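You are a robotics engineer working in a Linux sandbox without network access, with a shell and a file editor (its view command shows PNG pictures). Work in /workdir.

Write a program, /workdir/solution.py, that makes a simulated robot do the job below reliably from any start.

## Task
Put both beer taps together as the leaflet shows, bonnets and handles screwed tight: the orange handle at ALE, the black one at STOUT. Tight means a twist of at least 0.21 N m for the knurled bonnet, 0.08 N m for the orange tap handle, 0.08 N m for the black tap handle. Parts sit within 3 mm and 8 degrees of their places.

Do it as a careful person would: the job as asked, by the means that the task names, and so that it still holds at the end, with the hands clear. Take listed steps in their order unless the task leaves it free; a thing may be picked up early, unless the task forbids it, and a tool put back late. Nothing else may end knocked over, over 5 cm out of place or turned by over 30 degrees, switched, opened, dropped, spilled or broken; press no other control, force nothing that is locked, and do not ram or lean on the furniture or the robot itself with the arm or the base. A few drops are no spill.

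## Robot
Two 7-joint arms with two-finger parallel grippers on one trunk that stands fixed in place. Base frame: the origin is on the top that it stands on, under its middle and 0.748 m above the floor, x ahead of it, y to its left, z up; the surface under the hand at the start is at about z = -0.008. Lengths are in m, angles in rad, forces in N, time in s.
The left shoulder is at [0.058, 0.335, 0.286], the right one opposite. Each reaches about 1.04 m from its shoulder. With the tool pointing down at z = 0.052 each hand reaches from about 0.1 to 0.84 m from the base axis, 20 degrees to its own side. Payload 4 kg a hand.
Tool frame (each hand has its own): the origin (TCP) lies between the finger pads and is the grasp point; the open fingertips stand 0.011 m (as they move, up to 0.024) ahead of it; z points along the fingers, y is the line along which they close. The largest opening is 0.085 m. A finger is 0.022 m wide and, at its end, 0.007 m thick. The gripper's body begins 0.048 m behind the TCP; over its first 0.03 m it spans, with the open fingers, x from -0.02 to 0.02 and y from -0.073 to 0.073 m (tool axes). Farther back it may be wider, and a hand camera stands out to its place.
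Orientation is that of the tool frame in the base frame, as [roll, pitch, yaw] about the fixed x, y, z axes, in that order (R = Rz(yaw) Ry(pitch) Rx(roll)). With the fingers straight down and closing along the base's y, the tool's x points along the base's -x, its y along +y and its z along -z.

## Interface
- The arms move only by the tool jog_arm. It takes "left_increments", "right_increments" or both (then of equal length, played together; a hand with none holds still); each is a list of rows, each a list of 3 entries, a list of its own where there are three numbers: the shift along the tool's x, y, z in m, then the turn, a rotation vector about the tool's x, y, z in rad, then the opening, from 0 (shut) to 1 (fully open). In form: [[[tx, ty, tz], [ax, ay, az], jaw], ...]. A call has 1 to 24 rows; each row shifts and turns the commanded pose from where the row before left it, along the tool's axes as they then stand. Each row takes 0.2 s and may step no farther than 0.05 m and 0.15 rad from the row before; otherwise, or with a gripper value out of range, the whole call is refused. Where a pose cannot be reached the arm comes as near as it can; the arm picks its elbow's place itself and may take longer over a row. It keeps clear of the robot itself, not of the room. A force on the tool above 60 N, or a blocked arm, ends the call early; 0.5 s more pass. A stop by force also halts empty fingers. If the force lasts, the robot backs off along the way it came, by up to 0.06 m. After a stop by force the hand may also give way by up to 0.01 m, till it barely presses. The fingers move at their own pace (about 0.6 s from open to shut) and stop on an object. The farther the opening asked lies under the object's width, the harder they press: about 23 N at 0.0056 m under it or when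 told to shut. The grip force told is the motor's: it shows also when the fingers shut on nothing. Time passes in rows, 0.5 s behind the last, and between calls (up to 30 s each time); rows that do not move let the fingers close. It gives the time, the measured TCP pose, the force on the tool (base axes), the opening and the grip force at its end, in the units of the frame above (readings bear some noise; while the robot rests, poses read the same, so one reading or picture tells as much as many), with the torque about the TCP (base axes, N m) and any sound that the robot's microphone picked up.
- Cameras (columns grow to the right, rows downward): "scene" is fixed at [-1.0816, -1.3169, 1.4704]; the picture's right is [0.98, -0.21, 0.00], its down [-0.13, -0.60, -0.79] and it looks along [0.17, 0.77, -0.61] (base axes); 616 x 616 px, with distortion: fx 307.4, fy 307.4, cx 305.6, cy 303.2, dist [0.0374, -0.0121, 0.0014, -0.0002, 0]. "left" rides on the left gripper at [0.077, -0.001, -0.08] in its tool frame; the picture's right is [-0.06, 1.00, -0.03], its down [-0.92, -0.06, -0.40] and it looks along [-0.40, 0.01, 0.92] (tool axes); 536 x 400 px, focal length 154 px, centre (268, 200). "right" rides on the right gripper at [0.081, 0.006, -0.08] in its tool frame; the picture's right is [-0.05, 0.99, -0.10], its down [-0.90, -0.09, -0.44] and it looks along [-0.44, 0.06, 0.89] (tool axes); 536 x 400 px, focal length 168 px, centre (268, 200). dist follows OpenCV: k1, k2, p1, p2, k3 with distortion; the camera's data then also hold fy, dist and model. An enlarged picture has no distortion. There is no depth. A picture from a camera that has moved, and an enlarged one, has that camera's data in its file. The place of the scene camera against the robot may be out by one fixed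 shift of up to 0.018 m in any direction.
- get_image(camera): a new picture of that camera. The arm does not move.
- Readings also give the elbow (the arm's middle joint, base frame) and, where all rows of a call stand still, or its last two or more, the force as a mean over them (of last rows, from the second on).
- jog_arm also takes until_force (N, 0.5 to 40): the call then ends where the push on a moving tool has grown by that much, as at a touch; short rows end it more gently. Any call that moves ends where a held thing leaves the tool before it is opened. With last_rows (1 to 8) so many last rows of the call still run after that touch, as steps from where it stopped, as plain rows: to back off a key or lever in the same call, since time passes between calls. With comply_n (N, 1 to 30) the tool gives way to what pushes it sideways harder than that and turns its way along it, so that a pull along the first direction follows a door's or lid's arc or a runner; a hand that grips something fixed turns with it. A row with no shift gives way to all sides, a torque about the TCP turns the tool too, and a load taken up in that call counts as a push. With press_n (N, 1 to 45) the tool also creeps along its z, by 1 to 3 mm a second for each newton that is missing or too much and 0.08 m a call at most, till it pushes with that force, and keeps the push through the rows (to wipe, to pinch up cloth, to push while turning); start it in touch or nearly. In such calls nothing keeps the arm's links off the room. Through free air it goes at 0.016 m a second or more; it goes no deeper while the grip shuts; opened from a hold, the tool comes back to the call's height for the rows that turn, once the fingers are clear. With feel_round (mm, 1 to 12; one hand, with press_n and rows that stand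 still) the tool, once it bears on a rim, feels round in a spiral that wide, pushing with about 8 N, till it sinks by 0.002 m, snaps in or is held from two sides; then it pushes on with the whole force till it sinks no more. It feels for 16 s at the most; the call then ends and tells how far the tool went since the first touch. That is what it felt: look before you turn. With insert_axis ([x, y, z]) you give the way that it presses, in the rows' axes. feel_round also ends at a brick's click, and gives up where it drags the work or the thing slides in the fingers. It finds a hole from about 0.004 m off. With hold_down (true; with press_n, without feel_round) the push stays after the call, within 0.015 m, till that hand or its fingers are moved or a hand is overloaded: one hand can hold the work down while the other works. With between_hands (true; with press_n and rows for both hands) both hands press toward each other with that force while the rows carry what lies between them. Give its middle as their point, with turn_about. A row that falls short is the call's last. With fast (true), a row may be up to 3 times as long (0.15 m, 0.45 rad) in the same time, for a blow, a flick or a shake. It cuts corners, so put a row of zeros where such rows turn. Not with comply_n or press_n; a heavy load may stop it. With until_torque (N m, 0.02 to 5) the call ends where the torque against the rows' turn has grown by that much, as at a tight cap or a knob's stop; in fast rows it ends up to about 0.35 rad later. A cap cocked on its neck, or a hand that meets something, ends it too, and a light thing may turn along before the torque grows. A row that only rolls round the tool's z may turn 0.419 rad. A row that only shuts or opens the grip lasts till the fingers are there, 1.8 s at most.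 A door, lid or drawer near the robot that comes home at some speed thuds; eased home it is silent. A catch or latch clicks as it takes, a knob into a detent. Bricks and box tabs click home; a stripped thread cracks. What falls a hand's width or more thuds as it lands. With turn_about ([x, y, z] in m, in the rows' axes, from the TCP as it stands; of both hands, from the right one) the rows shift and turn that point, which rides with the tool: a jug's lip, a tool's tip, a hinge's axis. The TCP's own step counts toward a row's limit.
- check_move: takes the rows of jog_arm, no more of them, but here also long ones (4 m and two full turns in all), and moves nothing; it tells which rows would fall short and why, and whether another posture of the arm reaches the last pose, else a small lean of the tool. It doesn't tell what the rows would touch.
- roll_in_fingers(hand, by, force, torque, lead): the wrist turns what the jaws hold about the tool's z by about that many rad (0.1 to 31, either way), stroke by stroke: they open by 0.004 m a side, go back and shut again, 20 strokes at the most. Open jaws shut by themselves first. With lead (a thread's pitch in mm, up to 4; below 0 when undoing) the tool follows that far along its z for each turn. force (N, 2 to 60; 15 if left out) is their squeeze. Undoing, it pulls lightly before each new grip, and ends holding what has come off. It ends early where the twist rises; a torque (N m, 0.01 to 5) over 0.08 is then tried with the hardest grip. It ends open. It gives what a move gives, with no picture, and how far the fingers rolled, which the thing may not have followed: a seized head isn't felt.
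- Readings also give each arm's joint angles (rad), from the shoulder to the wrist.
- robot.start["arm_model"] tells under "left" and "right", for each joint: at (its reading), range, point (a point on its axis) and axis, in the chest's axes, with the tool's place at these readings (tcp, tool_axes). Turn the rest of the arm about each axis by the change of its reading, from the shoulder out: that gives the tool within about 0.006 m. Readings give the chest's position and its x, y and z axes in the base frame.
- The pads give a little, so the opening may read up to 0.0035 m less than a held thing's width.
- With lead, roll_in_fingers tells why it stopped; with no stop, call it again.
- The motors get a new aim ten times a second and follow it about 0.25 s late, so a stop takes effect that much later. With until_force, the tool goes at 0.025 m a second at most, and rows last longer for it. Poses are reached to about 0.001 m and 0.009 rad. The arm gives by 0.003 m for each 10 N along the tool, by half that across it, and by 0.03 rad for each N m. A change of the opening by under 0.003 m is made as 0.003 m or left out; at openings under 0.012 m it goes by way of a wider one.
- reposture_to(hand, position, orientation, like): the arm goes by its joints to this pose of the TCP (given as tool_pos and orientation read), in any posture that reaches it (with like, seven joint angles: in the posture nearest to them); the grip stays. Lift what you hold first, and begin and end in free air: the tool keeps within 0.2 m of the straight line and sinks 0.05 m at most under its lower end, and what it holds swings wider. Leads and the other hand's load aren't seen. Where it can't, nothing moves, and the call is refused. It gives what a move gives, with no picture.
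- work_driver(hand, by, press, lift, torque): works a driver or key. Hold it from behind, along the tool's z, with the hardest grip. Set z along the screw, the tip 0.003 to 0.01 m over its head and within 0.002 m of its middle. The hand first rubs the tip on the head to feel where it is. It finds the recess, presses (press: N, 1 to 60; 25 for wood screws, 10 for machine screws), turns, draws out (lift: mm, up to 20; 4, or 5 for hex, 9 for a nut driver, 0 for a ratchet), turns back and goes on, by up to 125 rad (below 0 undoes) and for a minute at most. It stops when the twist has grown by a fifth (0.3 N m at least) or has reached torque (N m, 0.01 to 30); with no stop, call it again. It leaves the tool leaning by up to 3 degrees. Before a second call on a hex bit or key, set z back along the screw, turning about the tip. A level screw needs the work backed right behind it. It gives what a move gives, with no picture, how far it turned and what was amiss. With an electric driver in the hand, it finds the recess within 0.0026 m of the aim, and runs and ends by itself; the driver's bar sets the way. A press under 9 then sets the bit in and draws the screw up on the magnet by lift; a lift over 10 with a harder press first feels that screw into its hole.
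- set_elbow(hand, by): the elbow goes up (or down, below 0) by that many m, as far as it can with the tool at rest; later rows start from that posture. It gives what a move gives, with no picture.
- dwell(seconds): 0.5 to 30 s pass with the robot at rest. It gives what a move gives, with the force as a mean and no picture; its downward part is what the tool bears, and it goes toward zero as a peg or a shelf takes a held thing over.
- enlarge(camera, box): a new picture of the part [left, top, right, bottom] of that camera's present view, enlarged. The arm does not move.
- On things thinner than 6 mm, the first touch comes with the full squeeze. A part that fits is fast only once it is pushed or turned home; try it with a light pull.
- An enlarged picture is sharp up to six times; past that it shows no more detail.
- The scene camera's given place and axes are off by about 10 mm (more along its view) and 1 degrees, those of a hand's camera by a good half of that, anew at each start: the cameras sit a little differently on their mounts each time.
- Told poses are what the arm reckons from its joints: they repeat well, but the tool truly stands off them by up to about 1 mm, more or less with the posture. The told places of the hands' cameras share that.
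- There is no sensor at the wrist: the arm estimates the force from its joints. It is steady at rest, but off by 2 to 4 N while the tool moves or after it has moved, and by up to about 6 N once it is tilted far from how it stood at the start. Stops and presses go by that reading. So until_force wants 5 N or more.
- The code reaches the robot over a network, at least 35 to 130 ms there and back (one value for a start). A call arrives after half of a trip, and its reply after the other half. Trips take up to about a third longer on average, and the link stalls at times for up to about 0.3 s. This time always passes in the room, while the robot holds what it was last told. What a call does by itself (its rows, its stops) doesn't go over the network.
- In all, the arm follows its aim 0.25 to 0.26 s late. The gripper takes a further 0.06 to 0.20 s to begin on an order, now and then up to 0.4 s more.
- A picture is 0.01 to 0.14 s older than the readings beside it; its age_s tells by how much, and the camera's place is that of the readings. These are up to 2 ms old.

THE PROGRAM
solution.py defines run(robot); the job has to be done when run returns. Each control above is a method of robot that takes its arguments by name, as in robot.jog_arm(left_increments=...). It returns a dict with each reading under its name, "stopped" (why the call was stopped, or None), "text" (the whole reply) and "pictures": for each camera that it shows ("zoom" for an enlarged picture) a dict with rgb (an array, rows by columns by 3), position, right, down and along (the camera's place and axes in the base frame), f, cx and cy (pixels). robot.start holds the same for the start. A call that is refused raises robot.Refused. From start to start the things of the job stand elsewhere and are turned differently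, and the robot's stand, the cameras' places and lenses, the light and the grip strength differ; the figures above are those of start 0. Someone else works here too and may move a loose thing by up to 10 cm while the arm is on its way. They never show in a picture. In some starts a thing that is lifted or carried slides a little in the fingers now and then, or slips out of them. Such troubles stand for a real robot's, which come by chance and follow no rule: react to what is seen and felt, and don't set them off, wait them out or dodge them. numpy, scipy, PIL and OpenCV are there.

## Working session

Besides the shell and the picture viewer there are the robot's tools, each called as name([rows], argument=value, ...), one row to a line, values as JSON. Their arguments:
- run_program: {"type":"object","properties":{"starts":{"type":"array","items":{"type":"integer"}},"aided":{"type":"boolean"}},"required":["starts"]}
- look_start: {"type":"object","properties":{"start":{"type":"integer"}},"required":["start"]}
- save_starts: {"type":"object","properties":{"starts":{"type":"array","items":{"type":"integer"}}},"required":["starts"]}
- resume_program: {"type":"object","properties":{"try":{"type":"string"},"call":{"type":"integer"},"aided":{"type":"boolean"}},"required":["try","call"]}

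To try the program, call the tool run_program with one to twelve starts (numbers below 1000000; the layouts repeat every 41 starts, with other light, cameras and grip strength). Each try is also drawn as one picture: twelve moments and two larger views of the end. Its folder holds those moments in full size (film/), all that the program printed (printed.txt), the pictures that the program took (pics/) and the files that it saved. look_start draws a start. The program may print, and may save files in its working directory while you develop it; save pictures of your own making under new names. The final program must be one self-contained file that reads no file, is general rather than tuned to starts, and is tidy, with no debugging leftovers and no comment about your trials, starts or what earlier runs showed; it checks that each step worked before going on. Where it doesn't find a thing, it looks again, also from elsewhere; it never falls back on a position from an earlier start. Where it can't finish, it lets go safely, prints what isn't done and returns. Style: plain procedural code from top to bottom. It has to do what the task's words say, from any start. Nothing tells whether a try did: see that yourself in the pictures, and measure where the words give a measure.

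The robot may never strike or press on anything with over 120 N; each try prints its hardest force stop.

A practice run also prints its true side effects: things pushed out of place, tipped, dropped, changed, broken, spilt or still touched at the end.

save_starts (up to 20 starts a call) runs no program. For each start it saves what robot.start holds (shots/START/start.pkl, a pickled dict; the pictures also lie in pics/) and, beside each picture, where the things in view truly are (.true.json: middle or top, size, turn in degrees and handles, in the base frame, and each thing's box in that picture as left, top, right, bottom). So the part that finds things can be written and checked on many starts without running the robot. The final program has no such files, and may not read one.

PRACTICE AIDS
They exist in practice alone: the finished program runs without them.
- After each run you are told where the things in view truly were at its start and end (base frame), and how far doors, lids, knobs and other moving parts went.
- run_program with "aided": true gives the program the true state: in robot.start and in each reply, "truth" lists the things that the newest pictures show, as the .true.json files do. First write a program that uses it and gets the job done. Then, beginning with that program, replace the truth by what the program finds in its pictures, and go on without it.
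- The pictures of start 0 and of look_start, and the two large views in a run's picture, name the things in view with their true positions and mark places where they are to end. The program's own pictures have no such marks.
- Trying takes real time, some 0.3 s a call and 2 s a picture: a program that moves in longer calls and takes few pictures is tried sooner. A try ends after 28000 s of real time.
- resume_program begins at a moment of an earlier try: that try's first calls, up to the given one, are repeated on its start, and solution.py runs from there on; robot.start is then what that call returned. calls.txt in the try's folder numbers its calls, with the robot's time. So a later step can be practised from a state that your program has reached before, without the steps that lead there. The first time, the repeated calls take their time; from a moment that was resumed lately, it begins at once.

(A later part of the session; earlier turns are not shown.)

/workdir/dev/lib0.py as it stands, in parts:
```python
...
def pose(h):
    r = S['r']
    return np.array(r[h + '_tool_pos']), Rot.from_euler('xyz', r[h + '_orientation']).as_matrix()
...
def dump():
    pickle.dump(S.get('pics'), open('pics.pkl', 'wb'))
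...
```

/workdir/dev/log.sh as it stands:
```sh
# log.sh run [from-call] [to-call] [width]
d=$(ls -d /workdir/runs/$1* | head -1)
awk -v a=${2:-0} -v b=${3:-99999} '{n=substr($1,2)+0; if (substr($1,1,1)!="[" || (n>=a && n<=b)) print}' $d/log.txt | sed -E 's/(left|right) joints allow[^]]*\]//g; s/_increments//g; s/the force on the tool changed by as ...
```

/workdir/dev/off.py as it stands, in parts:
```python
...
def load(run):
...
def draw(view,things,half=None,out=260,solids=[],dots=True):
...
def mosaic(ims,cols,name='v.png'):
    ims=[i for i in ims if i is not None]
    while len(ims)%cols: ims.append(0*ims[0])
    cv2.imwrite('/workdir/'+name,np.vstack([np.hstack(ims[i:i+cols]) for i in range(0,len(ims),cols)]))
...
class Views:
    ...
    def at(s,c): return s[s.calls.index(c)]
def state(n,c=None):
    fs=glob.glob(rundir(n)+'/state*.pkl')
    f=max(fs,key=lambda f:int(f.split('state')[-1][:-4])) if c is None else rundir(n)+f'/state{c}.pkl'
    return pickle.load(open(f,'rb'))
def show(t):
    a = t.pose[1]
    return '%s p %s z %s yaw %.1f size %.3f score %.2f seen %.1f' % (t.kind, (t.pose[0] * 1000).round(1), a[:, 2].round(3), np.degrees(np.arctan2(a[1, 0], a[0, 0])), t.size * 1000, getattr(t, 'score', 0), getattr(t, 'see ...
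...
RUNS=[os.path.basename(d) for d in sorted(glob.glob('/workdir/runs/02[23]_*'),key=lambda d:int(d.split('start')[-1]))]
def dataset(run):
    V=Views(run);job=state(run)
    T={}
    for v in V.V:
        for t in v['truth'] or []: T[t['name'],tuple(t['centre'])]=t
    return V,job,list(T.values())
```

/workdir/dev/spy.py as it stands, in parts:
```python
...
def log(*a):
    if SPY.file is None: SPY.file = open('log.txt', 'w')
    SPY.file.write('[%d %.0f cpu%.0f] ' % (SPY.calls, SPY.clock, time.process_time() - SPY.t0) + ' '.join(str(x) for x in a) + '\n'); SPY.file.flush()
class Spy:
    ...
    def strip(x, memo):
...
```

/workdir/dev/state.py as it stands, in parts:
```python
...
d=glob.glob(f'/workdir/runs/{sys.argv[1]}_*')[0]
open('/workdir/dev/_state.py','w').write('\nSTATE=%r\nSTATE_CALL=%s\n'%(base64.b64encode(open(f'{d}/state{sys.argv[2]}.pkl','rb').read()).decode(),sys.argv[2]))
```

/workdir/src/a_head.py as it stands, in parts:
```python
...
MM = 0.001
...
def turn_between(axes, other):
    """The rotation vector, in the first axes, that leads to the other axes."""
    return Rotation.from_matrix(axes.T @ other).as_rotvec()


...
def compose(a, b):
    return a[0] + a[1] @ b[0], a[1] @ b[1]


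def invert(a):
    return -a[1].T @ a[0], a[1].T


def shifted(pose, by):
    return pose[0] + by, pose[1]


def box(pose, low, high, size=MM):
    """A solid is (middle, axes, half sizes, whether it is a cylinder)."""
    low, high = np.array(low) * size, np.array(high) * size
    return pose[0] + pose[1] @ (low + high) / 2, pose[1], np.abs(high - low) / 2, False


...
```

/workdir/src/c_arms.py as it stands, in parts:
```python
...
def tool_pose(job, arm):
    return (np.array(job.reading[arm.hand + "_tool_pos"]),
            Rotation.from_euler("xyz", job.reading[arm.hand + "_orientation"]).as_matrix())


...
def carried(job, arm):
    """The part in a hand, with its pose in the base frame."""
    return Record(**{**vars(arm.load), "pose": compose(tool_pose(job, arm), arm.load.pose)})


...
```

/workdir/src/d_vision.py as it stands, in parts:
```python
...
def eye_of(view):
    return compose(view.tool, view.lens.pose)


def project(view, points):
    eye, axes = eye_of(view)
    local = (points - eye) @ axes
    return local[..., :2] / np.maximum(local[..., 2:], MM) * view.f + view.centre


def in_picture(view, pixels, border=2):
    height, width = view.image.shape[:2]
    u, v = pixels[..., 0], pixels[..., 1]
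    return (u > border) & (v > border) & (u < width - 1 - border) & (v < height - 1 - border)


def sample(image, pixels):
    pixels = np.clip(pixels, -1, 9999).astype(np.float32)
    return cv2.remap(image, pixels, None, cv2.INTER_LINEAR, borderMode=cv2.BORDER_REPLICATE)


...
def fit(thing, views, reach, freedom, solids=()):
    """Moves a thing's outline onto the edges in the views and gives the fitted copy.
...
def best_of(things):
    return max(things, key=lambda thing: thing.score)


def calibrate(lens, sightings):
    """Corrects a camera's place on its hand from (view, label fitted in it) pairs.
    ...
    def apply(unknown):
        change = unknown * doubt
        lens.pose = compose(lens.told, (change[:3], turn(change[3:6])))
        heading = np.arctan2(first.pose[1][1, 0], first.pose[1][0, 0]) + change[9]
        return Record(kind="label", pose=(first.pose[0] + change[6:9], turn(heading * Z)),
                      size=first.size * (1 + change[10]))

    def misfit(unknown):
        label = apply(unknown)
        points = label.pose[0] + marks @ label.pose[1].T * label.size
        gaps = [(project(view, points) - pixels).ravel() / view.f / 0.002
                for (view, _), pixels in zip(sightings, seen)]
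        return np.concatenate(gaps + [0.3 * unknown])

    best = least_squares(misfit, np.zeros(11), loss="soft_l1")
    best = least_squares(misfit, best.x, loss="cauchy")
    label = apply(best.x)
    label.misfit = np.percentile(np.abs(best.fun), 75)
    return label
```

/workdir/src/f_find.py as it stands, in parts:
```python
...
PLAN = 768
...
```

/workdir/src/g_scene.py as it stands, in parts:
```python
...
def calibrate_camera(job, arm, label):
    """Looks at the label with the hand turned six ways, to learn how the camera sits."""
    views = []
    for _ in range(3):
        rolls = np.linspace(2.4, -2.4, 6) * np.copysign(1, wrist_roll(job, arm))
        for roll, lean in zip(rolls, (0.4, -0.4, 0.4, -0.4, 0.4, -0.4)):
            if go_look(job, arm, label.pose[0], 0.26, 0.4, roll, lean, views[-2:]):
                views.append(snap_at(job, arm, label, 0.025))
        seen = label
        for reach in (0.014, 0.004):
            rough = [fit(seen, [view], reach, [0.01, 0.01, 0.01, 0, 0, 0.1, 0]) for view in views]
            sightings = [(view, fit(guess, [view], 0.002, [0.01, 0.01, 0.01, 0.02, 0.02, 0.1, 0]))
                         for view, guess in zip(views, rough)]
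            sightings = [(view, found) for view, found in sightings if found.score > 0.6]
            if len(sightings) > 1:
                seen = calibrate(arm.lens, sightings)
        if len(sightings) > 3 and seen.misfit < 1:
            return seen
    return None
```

View /workdir/v.png

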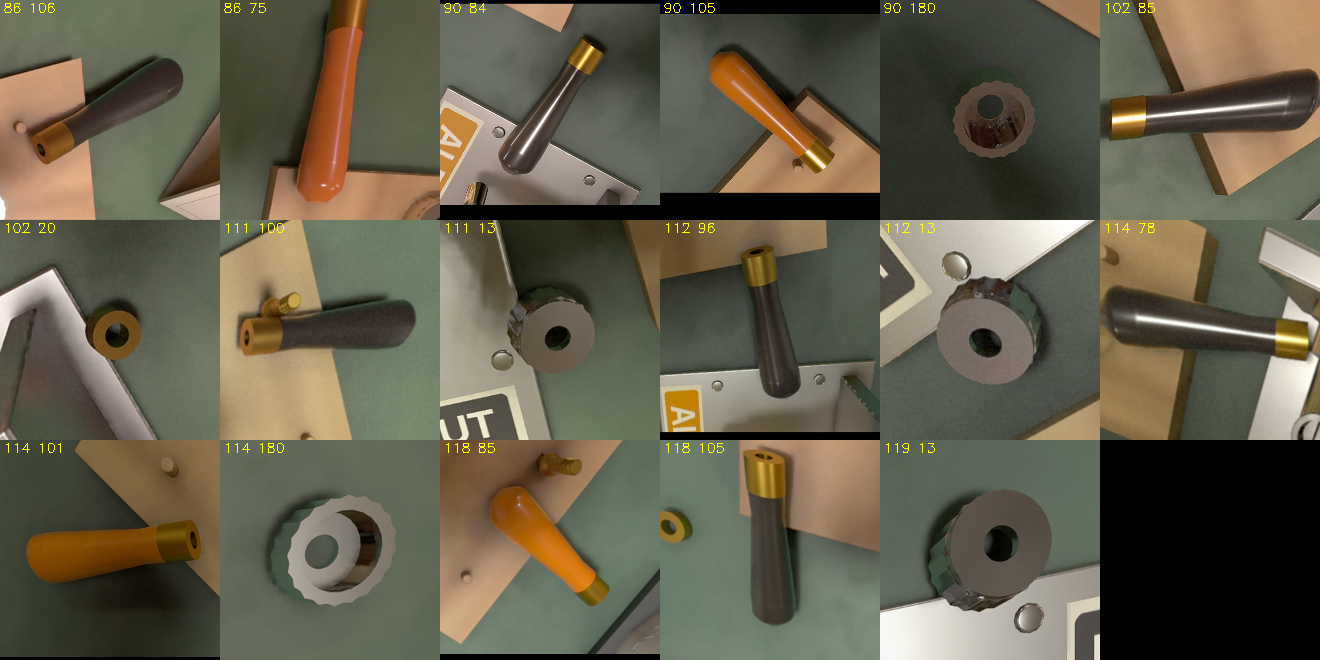

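```bash
cd /workdir && cat > dev/q.py <<'E'
from off import *
V,job,T=dataset('023_start121')
lab=job.labels[0]
os.system("sh log.sh 023_start121 0 999 170 | grep label")
ims=[]
for v in [V[i] for i,d in enumerate(V.V)]:
    u=fit(lab,[v],0.014,[.01,.01,.01,0,0,.1,0]);u=fit(u,[v],0.002,[.01,.01,.01,.02,.02,.1,0])
    if u.seen>0.5 and v.call not in sum(job.stations,[]):
        print(v.call,v.tool[1][:,2],eye_of(v)[0],round(v.f),show(u));ims.append(draw(v,[u],out=220))
mosaic(ims,6)
E
cd dev && python3 q.py
```

```text
[18 26 cpu1] label p [496.   97.4  -0. ] z [ 0. -0.  1.] yaw -87.3 size 0.935 score 0.00 seen 0.0 1
[37 53 cpu4] label p [500.2  96.1  -2.3] z [0. 0. 1.] yaw -87.3 size 0.972 score 0.00 seen 0.0 0.21206237442821246 [ -0.2021  -1.6847 -12.3702]
[114 142 cpu8] label p [505.5  95.2   4.9] z [0. 0. 1.] yaw -89.8 size 0.974 score 0.00 seen 0.0 0.5594286303196842 [  1.7052  -6.1191 -15.2975]
14 [-0.0033 -0.     -1.0001] [ 0.1938 -0.001   0.4514] 162 label p [504.1  91.7  -7.9] z [-0.005  0.002  1.   ] yaw -91.8 size 0.972 score 0.41 seen 1.0
21 [-0.3461  0.183  -0.9203] [0.5207 0.1358 0.2648] 401 label p [500.1  96.1  -2.2] z [-0.001  0.01   1.   ] yaw -87.2 size 0.972 score 0.90 seen 1.0
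24 [ 0.3428 -0.186  -0.9209] [0.4386 0.0062 0.2493] 565 label p [500.4  96.1  -2.3] z [0.003 0.011 1.   ] yaw -87.2 size 0.972 score 0.90 seen 1.0
27 [-0.3489  0.1803 -0.9197] [0.6294 0.0169 0.2213] 655 label p [500.5  95.9  -1.8] z [-0.005  0.005  1.   ] yaw -87.4 size 0.972 score 0.89 seen 1.0
31 [ 0.339  -0.1822 -0.923 ] [0.4921 0.2063 0.248 ] 569 label p [500.2  95.9  -2.4] z [ 0.002 -0.005  1.   ] yaw -87.3 size 0.972 score 0.90 seen 1.0
34 [-0.3491  0.1793 -0.9198] [0.5525 0.1888 0.2485] 556 label p [500.3  96.3  -1.5] z [-0.011 -0.007  1.   ] yaw -87.0 size 0.972 score 0.88 seen 1.0
37 [ 0.3407 -0.183  -0.9222] [0.3876 0.1033 0.2468] 541 label p [500.1  96.1  -1.8] z [0.007 0.002 1.   ] yaw -87.3 size 0.972 score 0.90 seen 1.0
99 [-0.0015 -0.0004 -0.9999] [0.4018 0.0475 0.249 ] 436 label p [505.6  95.2   5.1] z [ 0.004 -0.019  1.   ] yaw -89.8 size 0.972 score 0.85 seen 1.0
102 [ 0.2771  0.2673 -0.9228] [0.4687 0.148  0.2653] 539 label p [497.1  94.6   5.1] z [0.017 0.03  0.999] yaw -89.7 size 0.972 score 0.90 seen 1.0
105 [-0.2839 -0.2721 -0.9193] [0.6037 0.0501 0.2437] 287 label p [504.9  95.2   4.3] z [-0.005 -0.028  1.   ] yaw -89.9 size 0.972 score 0.85 seen 1.0
108 [ 0.2838  0.2705 -0.9199] [ 0.4206 -0.0452  0.2186] 573 label p [498.5  98.1   5.2] z [ 0.008 -0.031  0.999] yaw -89.6 size 0.972 score 0.77 seen 1.0
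111 [ 0.0008  0.0013 -1.    ] [0.5122 0.1901 0.2495] 298 label p [490.8  94.3   2.7] z [0.01  0.023 1.   ] yaw -90.0 size 0.972 score 0.87 seen 1.0
114 [ 0.2827  0.2674 -0.9211] [ 0.5488 -0.007   0.2449] 448 label p [495.3 102.7   4.8] z [ 0.005 -0.035  0.999] yaw -89.7 size 0.972 score 0.89 seen 1.0
```

View /workdir/v.png

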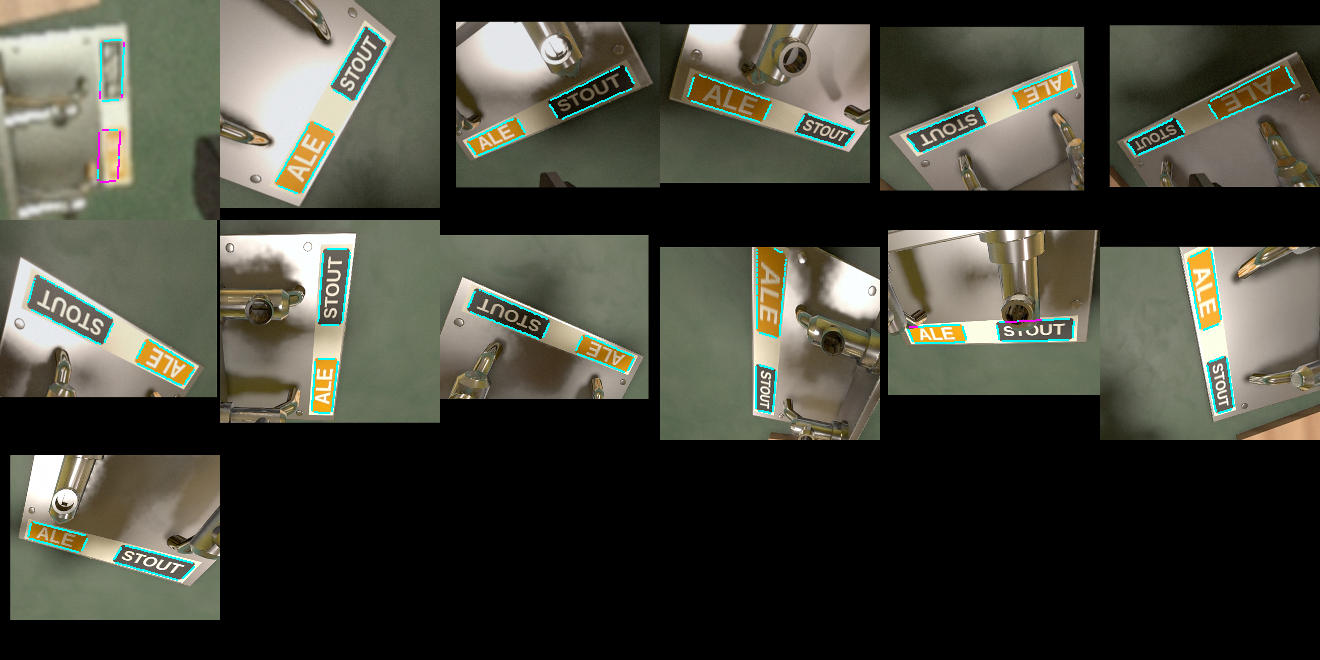

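```bash
cd /workdir && cat > dev/ed.py <<'E'
def sub(f,a,b,n=1):
    f='/workdir/'+f;s=open(f).read(); assert a in s,(f,a); open(f,'w').write(s.replace(a,b,n))
def redef(f,name,text):
    "replace a top-level function"
    import re
    f='/workdir/'+f;s=open(f).read();a=s.index('def %s('%name);m=re.search(r'\n\n\n(?=\S)|\n*\Z',s[a:])
    open(f,'w').write(s[:a]+text.strip('\n')+s[a+m.start():] if text else s[:a]+s[a+m.end():])
E
python3 - <<'E'
import sys;sys.path.insert(0,'/workdir/dev')
from ed import *
sub('src/d_vision.py','''    best = least_squares(misfit, np.zeros(11), loss="soft_l1")
    best = least_squares(misfit, best.x, loss="cauchy")
    label = apply(best.x)
    label.misfit = np.percentile(np.abs(best.fun), 75)
    return label
''','''    best = least_squares(misfit, np.zeros(11), method="lm")
    label, misfits = apply(best.x), np.abs(best.fun[:-11]).reshape(len(sightings), -1).mean(axis=1)
    label.misfit = misfits.max()
    if label.misfit > 1 and len(sightings) > 5:
        return calibrate(lens, [pair for k, pair in enumerate(sightings) if k != misfits.argmax()])
    return label
''')
sub('src/g_scene.py','len(sightings) > 3 and','len(sightings) > 4 and')
E
cat >> dev/off.py <<'E'
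def recal(V,job):
    out=[]
    for k,arm in enumerate(job.arms.values()):
        lens=[d['lens'] for d in V.V if np.allclose(d['lens'].told[0],arm.lens.told[0])][0]
        mine=[d['call'] for d in V.V if d['lens'] is lens and job.stations[0][-1]<d['call']<job.stations[1+3*k][0]]
        views=[V.at(c) for c in mine];lens.pose=lens.told;seen=job.labels[0]
        for reach in (0.014, 0.004):
            rough = [fit(seen, [view], reach, [0.01, 0.01, 0.01, 0, 0, 0.1, 0]) for view in views]
            S = [(view, fit(guess, [view], 0.002, [0.01, 0.01, 0.01, 0.02, 0.02, 0.1, 0])) for view, guess in zip(views, rough)]
            S = [(view, found) for view, found in S if found.score > 0.6]
            seen = calibrate(lens, S)
        seen.n=len(S);out.append(seen)
    return out
E
cat > dev/q.py <<'E'
from off import *
for r in RUNS:
    V,job,T=dataset(r)
    a,b=recal(V,job)
    print(r,((a.pose[0]-b.pose[0])*1000).round(1),a.n,b.n,round(a.misfit,2),round(b.misfit,2))
    if '121' in r:
        job.labels=[a,b];job.things[0].pose=b.pose
        pickle.dump(V.V,open(V.d+'/views.pkl','wb'));pickle.dump(job,open(V.d+'/state999.pkl','wb'))
E
cd dev && python3 q.py
```

```text
022_start82 [-0.2 -0.3 -0.8] 6 6 0.3 0.51
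022_start83 [-0.5 -0.3 -0.3] 6 6 0.42 0.4
022_start85 [-0.6 -0.1 -0.3] 6 6 0.36 0.29
022_start86 [-0.6  0.8 -0. ] 6 6 0.34 0.44
022_start90 [ 0.7  0.  -0.7] 6 6 0.56 0.74
022_start101 [-0.3 -0.5  0. ] 6 6 0.27 0.37
022_start102 [ 0.3 -0.3  0.3] 6 6 0.41 0.54
022_start104 [-0.1  0.4  0.5] 6 6 0.37 0.4
023_start111 [ 0.7  0.4 -0. ] 6 6 0.31 0.38
023_start112 [-0.2  0.1 -0.6] 6 6 0.46 0.49
023_start114 [ 0.3  0.  -0.5] 6 6 0.35 0.46
023_start118 [ 0.   0.5 -0.3] 6 6 0.43 0.39
023_start119 [ 0.3 -0.5  0.4] 6 6 0.77 0.4
023_start121 [-2.3  0.7 -2.5] 6 5 0.24 6.06
```

```bash
cd /workdir && cat > dev/q.py <<'E'
from off import *
V,job,T=dataset('023_start121')
views=[V.at(c) for c in (99,102,105,108,111,114)];lens=views[0].lens;lens.pose=lens.told;seen=job.labels[0]
for reach in (0.014, 0.014,0.004):
    rough = [fit(seen, [view], reach, [0.01, 0.01, 0.01, 0, 0, 0.1, 0]) for view in views]
    S = [(view, fit(guess, [view], 0.002, [0.01, 0.01, 0.01, 0.02, 0.02, 0.1, 0])) for view, guess in zip(views, rough)]
    for v,u in S: print(v.call,show(u))
    S = [(view, found) for view, found in S if found.score > 0.7]
    seen = calibrate(lens, S);d=compose(invert(lens.told),lens.pose)
    print(show(seen),seen.misfit,d[0],turn_between(np.eye(3),d[1]))
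for r in RUNS:
    job=state(r)
    print([ (np.round(d[0]*1000),np.round(np.degrees(turn_between(np.eye(3),d[1])),1)) for d in [compose(invert(a.lens.told),a.lens.pose) for a in job.arms.values()]].__repr__().replace('array',''))
E
cd dev && python3 q.py
```

```text
99 label p [514.2  97.1  -6.9] z [ 0.01  -0.021  1.   ] yaw -87.8 size 0.972 score 0.85 seen 1.0
102 label p [508.5  86.9  -7.1] z [0.007 0.032 0.999] yaw -87.8 size 0.972 score 0.90 seen 1.0
105 label p [489.4  89.2   0.9] z [-0.014 -0.005  1.   ] yaw -88.1 size 0.972 score 0.85 seen 0.9
108 label p [503.  103.   -3.1] z [-0.001 -0.012  1.   ] yaw -80.3 size 0.972 score 0.17 seen 1.0
111 label p [499.9 100.4  -5.6] z [ 0. -0.  1.] yaw -88.0 size 0.972 score 0.61 seen 0.9
114 label p [497.9  95.3  -3.7] z [ 0.008 -0.006  1.   ] yaw -84.7 size 0.972 score 0.16 seen 1.0
label p [499.7  98.3 -14.5] z [0. 0. 1.] yaw -87.4 size 1.011 score 0.00 seen 0.0 0.20388585381296692 [-0.0031 -0.0169 -0.0089] [-0.0048  0.0087 -0.0078]
99 label p [499.6  98.2 -14.1] z [ 0.007 -0.024  1.   ] yaw -87.2 size 1.011 score 0.85 seen 1.0
102 label p [499.7  98.3 -14.8] z [-0.002  0.035  0.999] yaw -87.4 size 1.011 score 0.90 seen 1.0
105 label p [499.8  98.2 -13.9] z [-0.008 -0.003  1.   ] yaw -87.5 size 1.011 score 0.85 seen 0.9
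108 label p [503.3  98.8 -14.9] z [ 0.005 -0.018  1.   ] yaw -87.2 size 1.011 score 0.77 seen 1.0
111 label p [503.1  90.4 -16. ] z [0.011 0.03  0.999] yaw -87.5 size 1.011 score 0.87 seen 1.0
114 label p [499.3  97.1 -15.5] z [ 0.002 -0.021  1.   ] yaw -87.3 size 1.011 score 0.89 seen 1.0
label p [500.   96.2  -2.7] z [0. 0. 1.] yaw -87.1 size 0.972 score 0.00 seen 0.0 0.4579911072056454 [-0.0044 -0.0115 -0.0091] [-0.0021  0.0128 -0.0087]
99 label p [499.7  96.1  -2.1] z [ 0.01  -0.026  1.   ] yaw -87.1 size 0.972 score 0.85 seen 1.0
102 label p [500.1  96.1  -3.1] z [-0.004  0.032  0.999] yaw -87.2 size 0.972 score 0.90 seen 1.0
105 label p [500.4  96.   -1. ] z [-0.011 -0.003  1.   ] yaw -87.3 size 0.972 score 0.85 seen 0.9
108 label p [500.3  96.4  -2.9] z [ 0.008 -0.016  1.   ] yaw -87.0 size 0.972 score 0.77 seen 1.0
111 label p [500.   95.9  -3.4] z [0.009 0.033 0.999] yaw -87.3 size 0.972 score 0.86 seen 1.0
114 label p [500.1  96.1  -2.5] z [ 0.004 -0.017  1.   ] yaw -87.2 size 0.972 score 0.89 seen 1.0
label p [500.   96.2  -2.7] z [0. 0. 1.] yaw -87.1 size 0.972 score 0.00 seen 0.0 0.45455405964289125 [-0.0044 -0.0115 -0.0091] [-0.002   0.0128 -0.0087]
[(([-1., -4., -3.]), ([ 0. ,  0.7, -0.3])), (([-4.,  1., -9.]), ([-0.2, -0.3, -0.5]))]
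[(([ 1., -2.,  2.]), ([0.5, 0.1, 0.1])), (([ 3., -2.,  5.]), ([-0.6, -0.3,  0.3]))]
[(([ 0.,  2., -5.]), ([-0.1, -0.5, -0.1])), (([ 2., -2.,  9.]), ([ 0.2, -0.2, -0.3]))]
[(([4., 2., 7.]), ([ 0.1,  0.7, -0.2])), (([-3.,  1.,  4.]), ([ 0.2,  0.4, -0. ]))]
[(([-1., -2., -8.]), ([ 0.3,  0.4, -0.3])), (([-2.,  3., -8.]), ([-0. ,  1.4,  0. ]))]
[(([ 2.,  0., 13.]), ([-0.2, -0. ,  0.4])), (([4., 3., 7.]), ([-0. ,  0.7, -0.8]))]
[(([ 4.,  0., -0.]), ([ 0.2, -0.1,  0.3])), (([ 3., -4.,  6.]), ([-0. , -0.5, -0.1]))]
[(([ 3.,  1., -3.]), ([0.1, 0.1, 0.3])), (([ 4., -7., -9.]), ([ 0.4, -0. ,  0.1]))]
[(([ -5.,  -5., -10.]), ([ 0.1,  0.2, -0. ])), (([2., 1., 0.]), ([0.2, 0. , 0.3]))]
[(([-4., -2., -5.]), ([ 0.7,  0.3, -0.3])), (([-7., -1., -4.]), ([-0.5,  0.4, -0.2]))]
[(([-3.,  3., -3.]), ([-0.2,  0.2,  0. ])), (([5., 2., 3.]), ([-0.2, -0.3,  0.4]))]
[(([ 0., -1.,  7.]), ([-0.2,  0.4,  0.4])), (([2., 1., 9.]), ([-0.2, -0.2, -0.1]))]
[(([6., 3., 4.]), ([-0.8,  0.2, -0.2])), (([ 1., -7., -3.]), ([-0.1,  0.5,  0.2]))]
[(([ -0.,  -2., -12.]), ([-0.2, -0.4, -0.2])), (([  2.,  -6., -15.]), ([-0.2, -0.9,  1.7]))]
```

```bash
cd /workdir && python3 - <<'E'
import sys;sys.path.insert(0,'/workdir/dev')
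from ed import *
sub('src/g_scene.py','''        for reach in (0.014, 0.004):
            rough = [fit(seen, [view], reach, [0.01, 0.01, 0.01, 0, 0, 0.1, 0]) for view in views]
''','''        for offsets in ((-0.014, 0, 0.014), (0,)):
            guesses = [placed(seen, shifted(seen.pose, seen.pose[1] @ [x, y, 0]))
                       for x in offsets for y in offsets]
            rough = [best_of(fit(guess, [view], 0.008, [0.01, 0.01, 0.01, 0, 0, 0.05, 0]) for guess in guesses)
                     for view in views]
''')
sub('src/g_scene.py','found.score > 0.6]','found.score > 0.72]')
sub('src/g_scene.py','label, 0.025)','label, 0.03)')
sub('src/g_scene.py','if len(sightings) > 1:','if len(sightings) > 2:')
sub('src/g_scene.py','seen.misfit < 1:','seen.misfit < 1.5:')
sub('src/a_head.py','''def box(''','''def placed(thing, pose):
    return Record(**{**vars(thing), "pose": pose})


def box(''')
sub('src/c_arms.py','''Record(**{**vars(arm.load), "pose": compose(tool_pose(job, arm), arm.load.pose)})''','''placed(arm.load, compose(tool_pose(job, arm), arm.load.pose))''')
sub('dev/off.py','for reach in (0.014, 0.004)','for reach in (0.014, 0.014, 0.004)')
sub('dev/off.py','found.score > 0.6]','found.score > 0.72]')
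E
cat > dev/q.py <<'E'
from off import *
V,job,T=dataset('023_start121')
a,b=recal(V,job);print(a.pose[0]-b.pose[0])
job.labels=[a,b];job.things[0].pose=b.pose;job.things[0].size=b.size
pickle.dump(V.V,open(V.d+'/views.pkl','wb'));pickle.dump(job,open(V.d+'/state999.pkl','wb'))
ims=[]
for r,k in (('022_start86',2),('022_start86',5),('022_start101',4),('023_start112',5)):
    V,job,T=dataset(r)
    views=[V.at(c) for c in job.stations[k]]
    eye=eye_of(views[0])[0];ticks = (np.arange(PLAN) - (PLAN - 1) / 2) * MM
    points = eye * [1, 1, 0] + ticks[None, :, None] * X + ticks[:, None, None] * Y
    im=np.zeros((PLAN,PLAN,3),np.uint8)
    for v in views:
        p=project(v,points);m=in_picture(v,p,1);im[m]=sample(v.rgb,p)[m][:,::-1]
    ims.append(cv2.resize(im[::-1],(640,640),interpolation=cv2.INTER_AREA))
mosaic(ims,2)
E
cd dev && python3 q.py
```

```text
[ 0.0003 -0.0002  0.0004]
```

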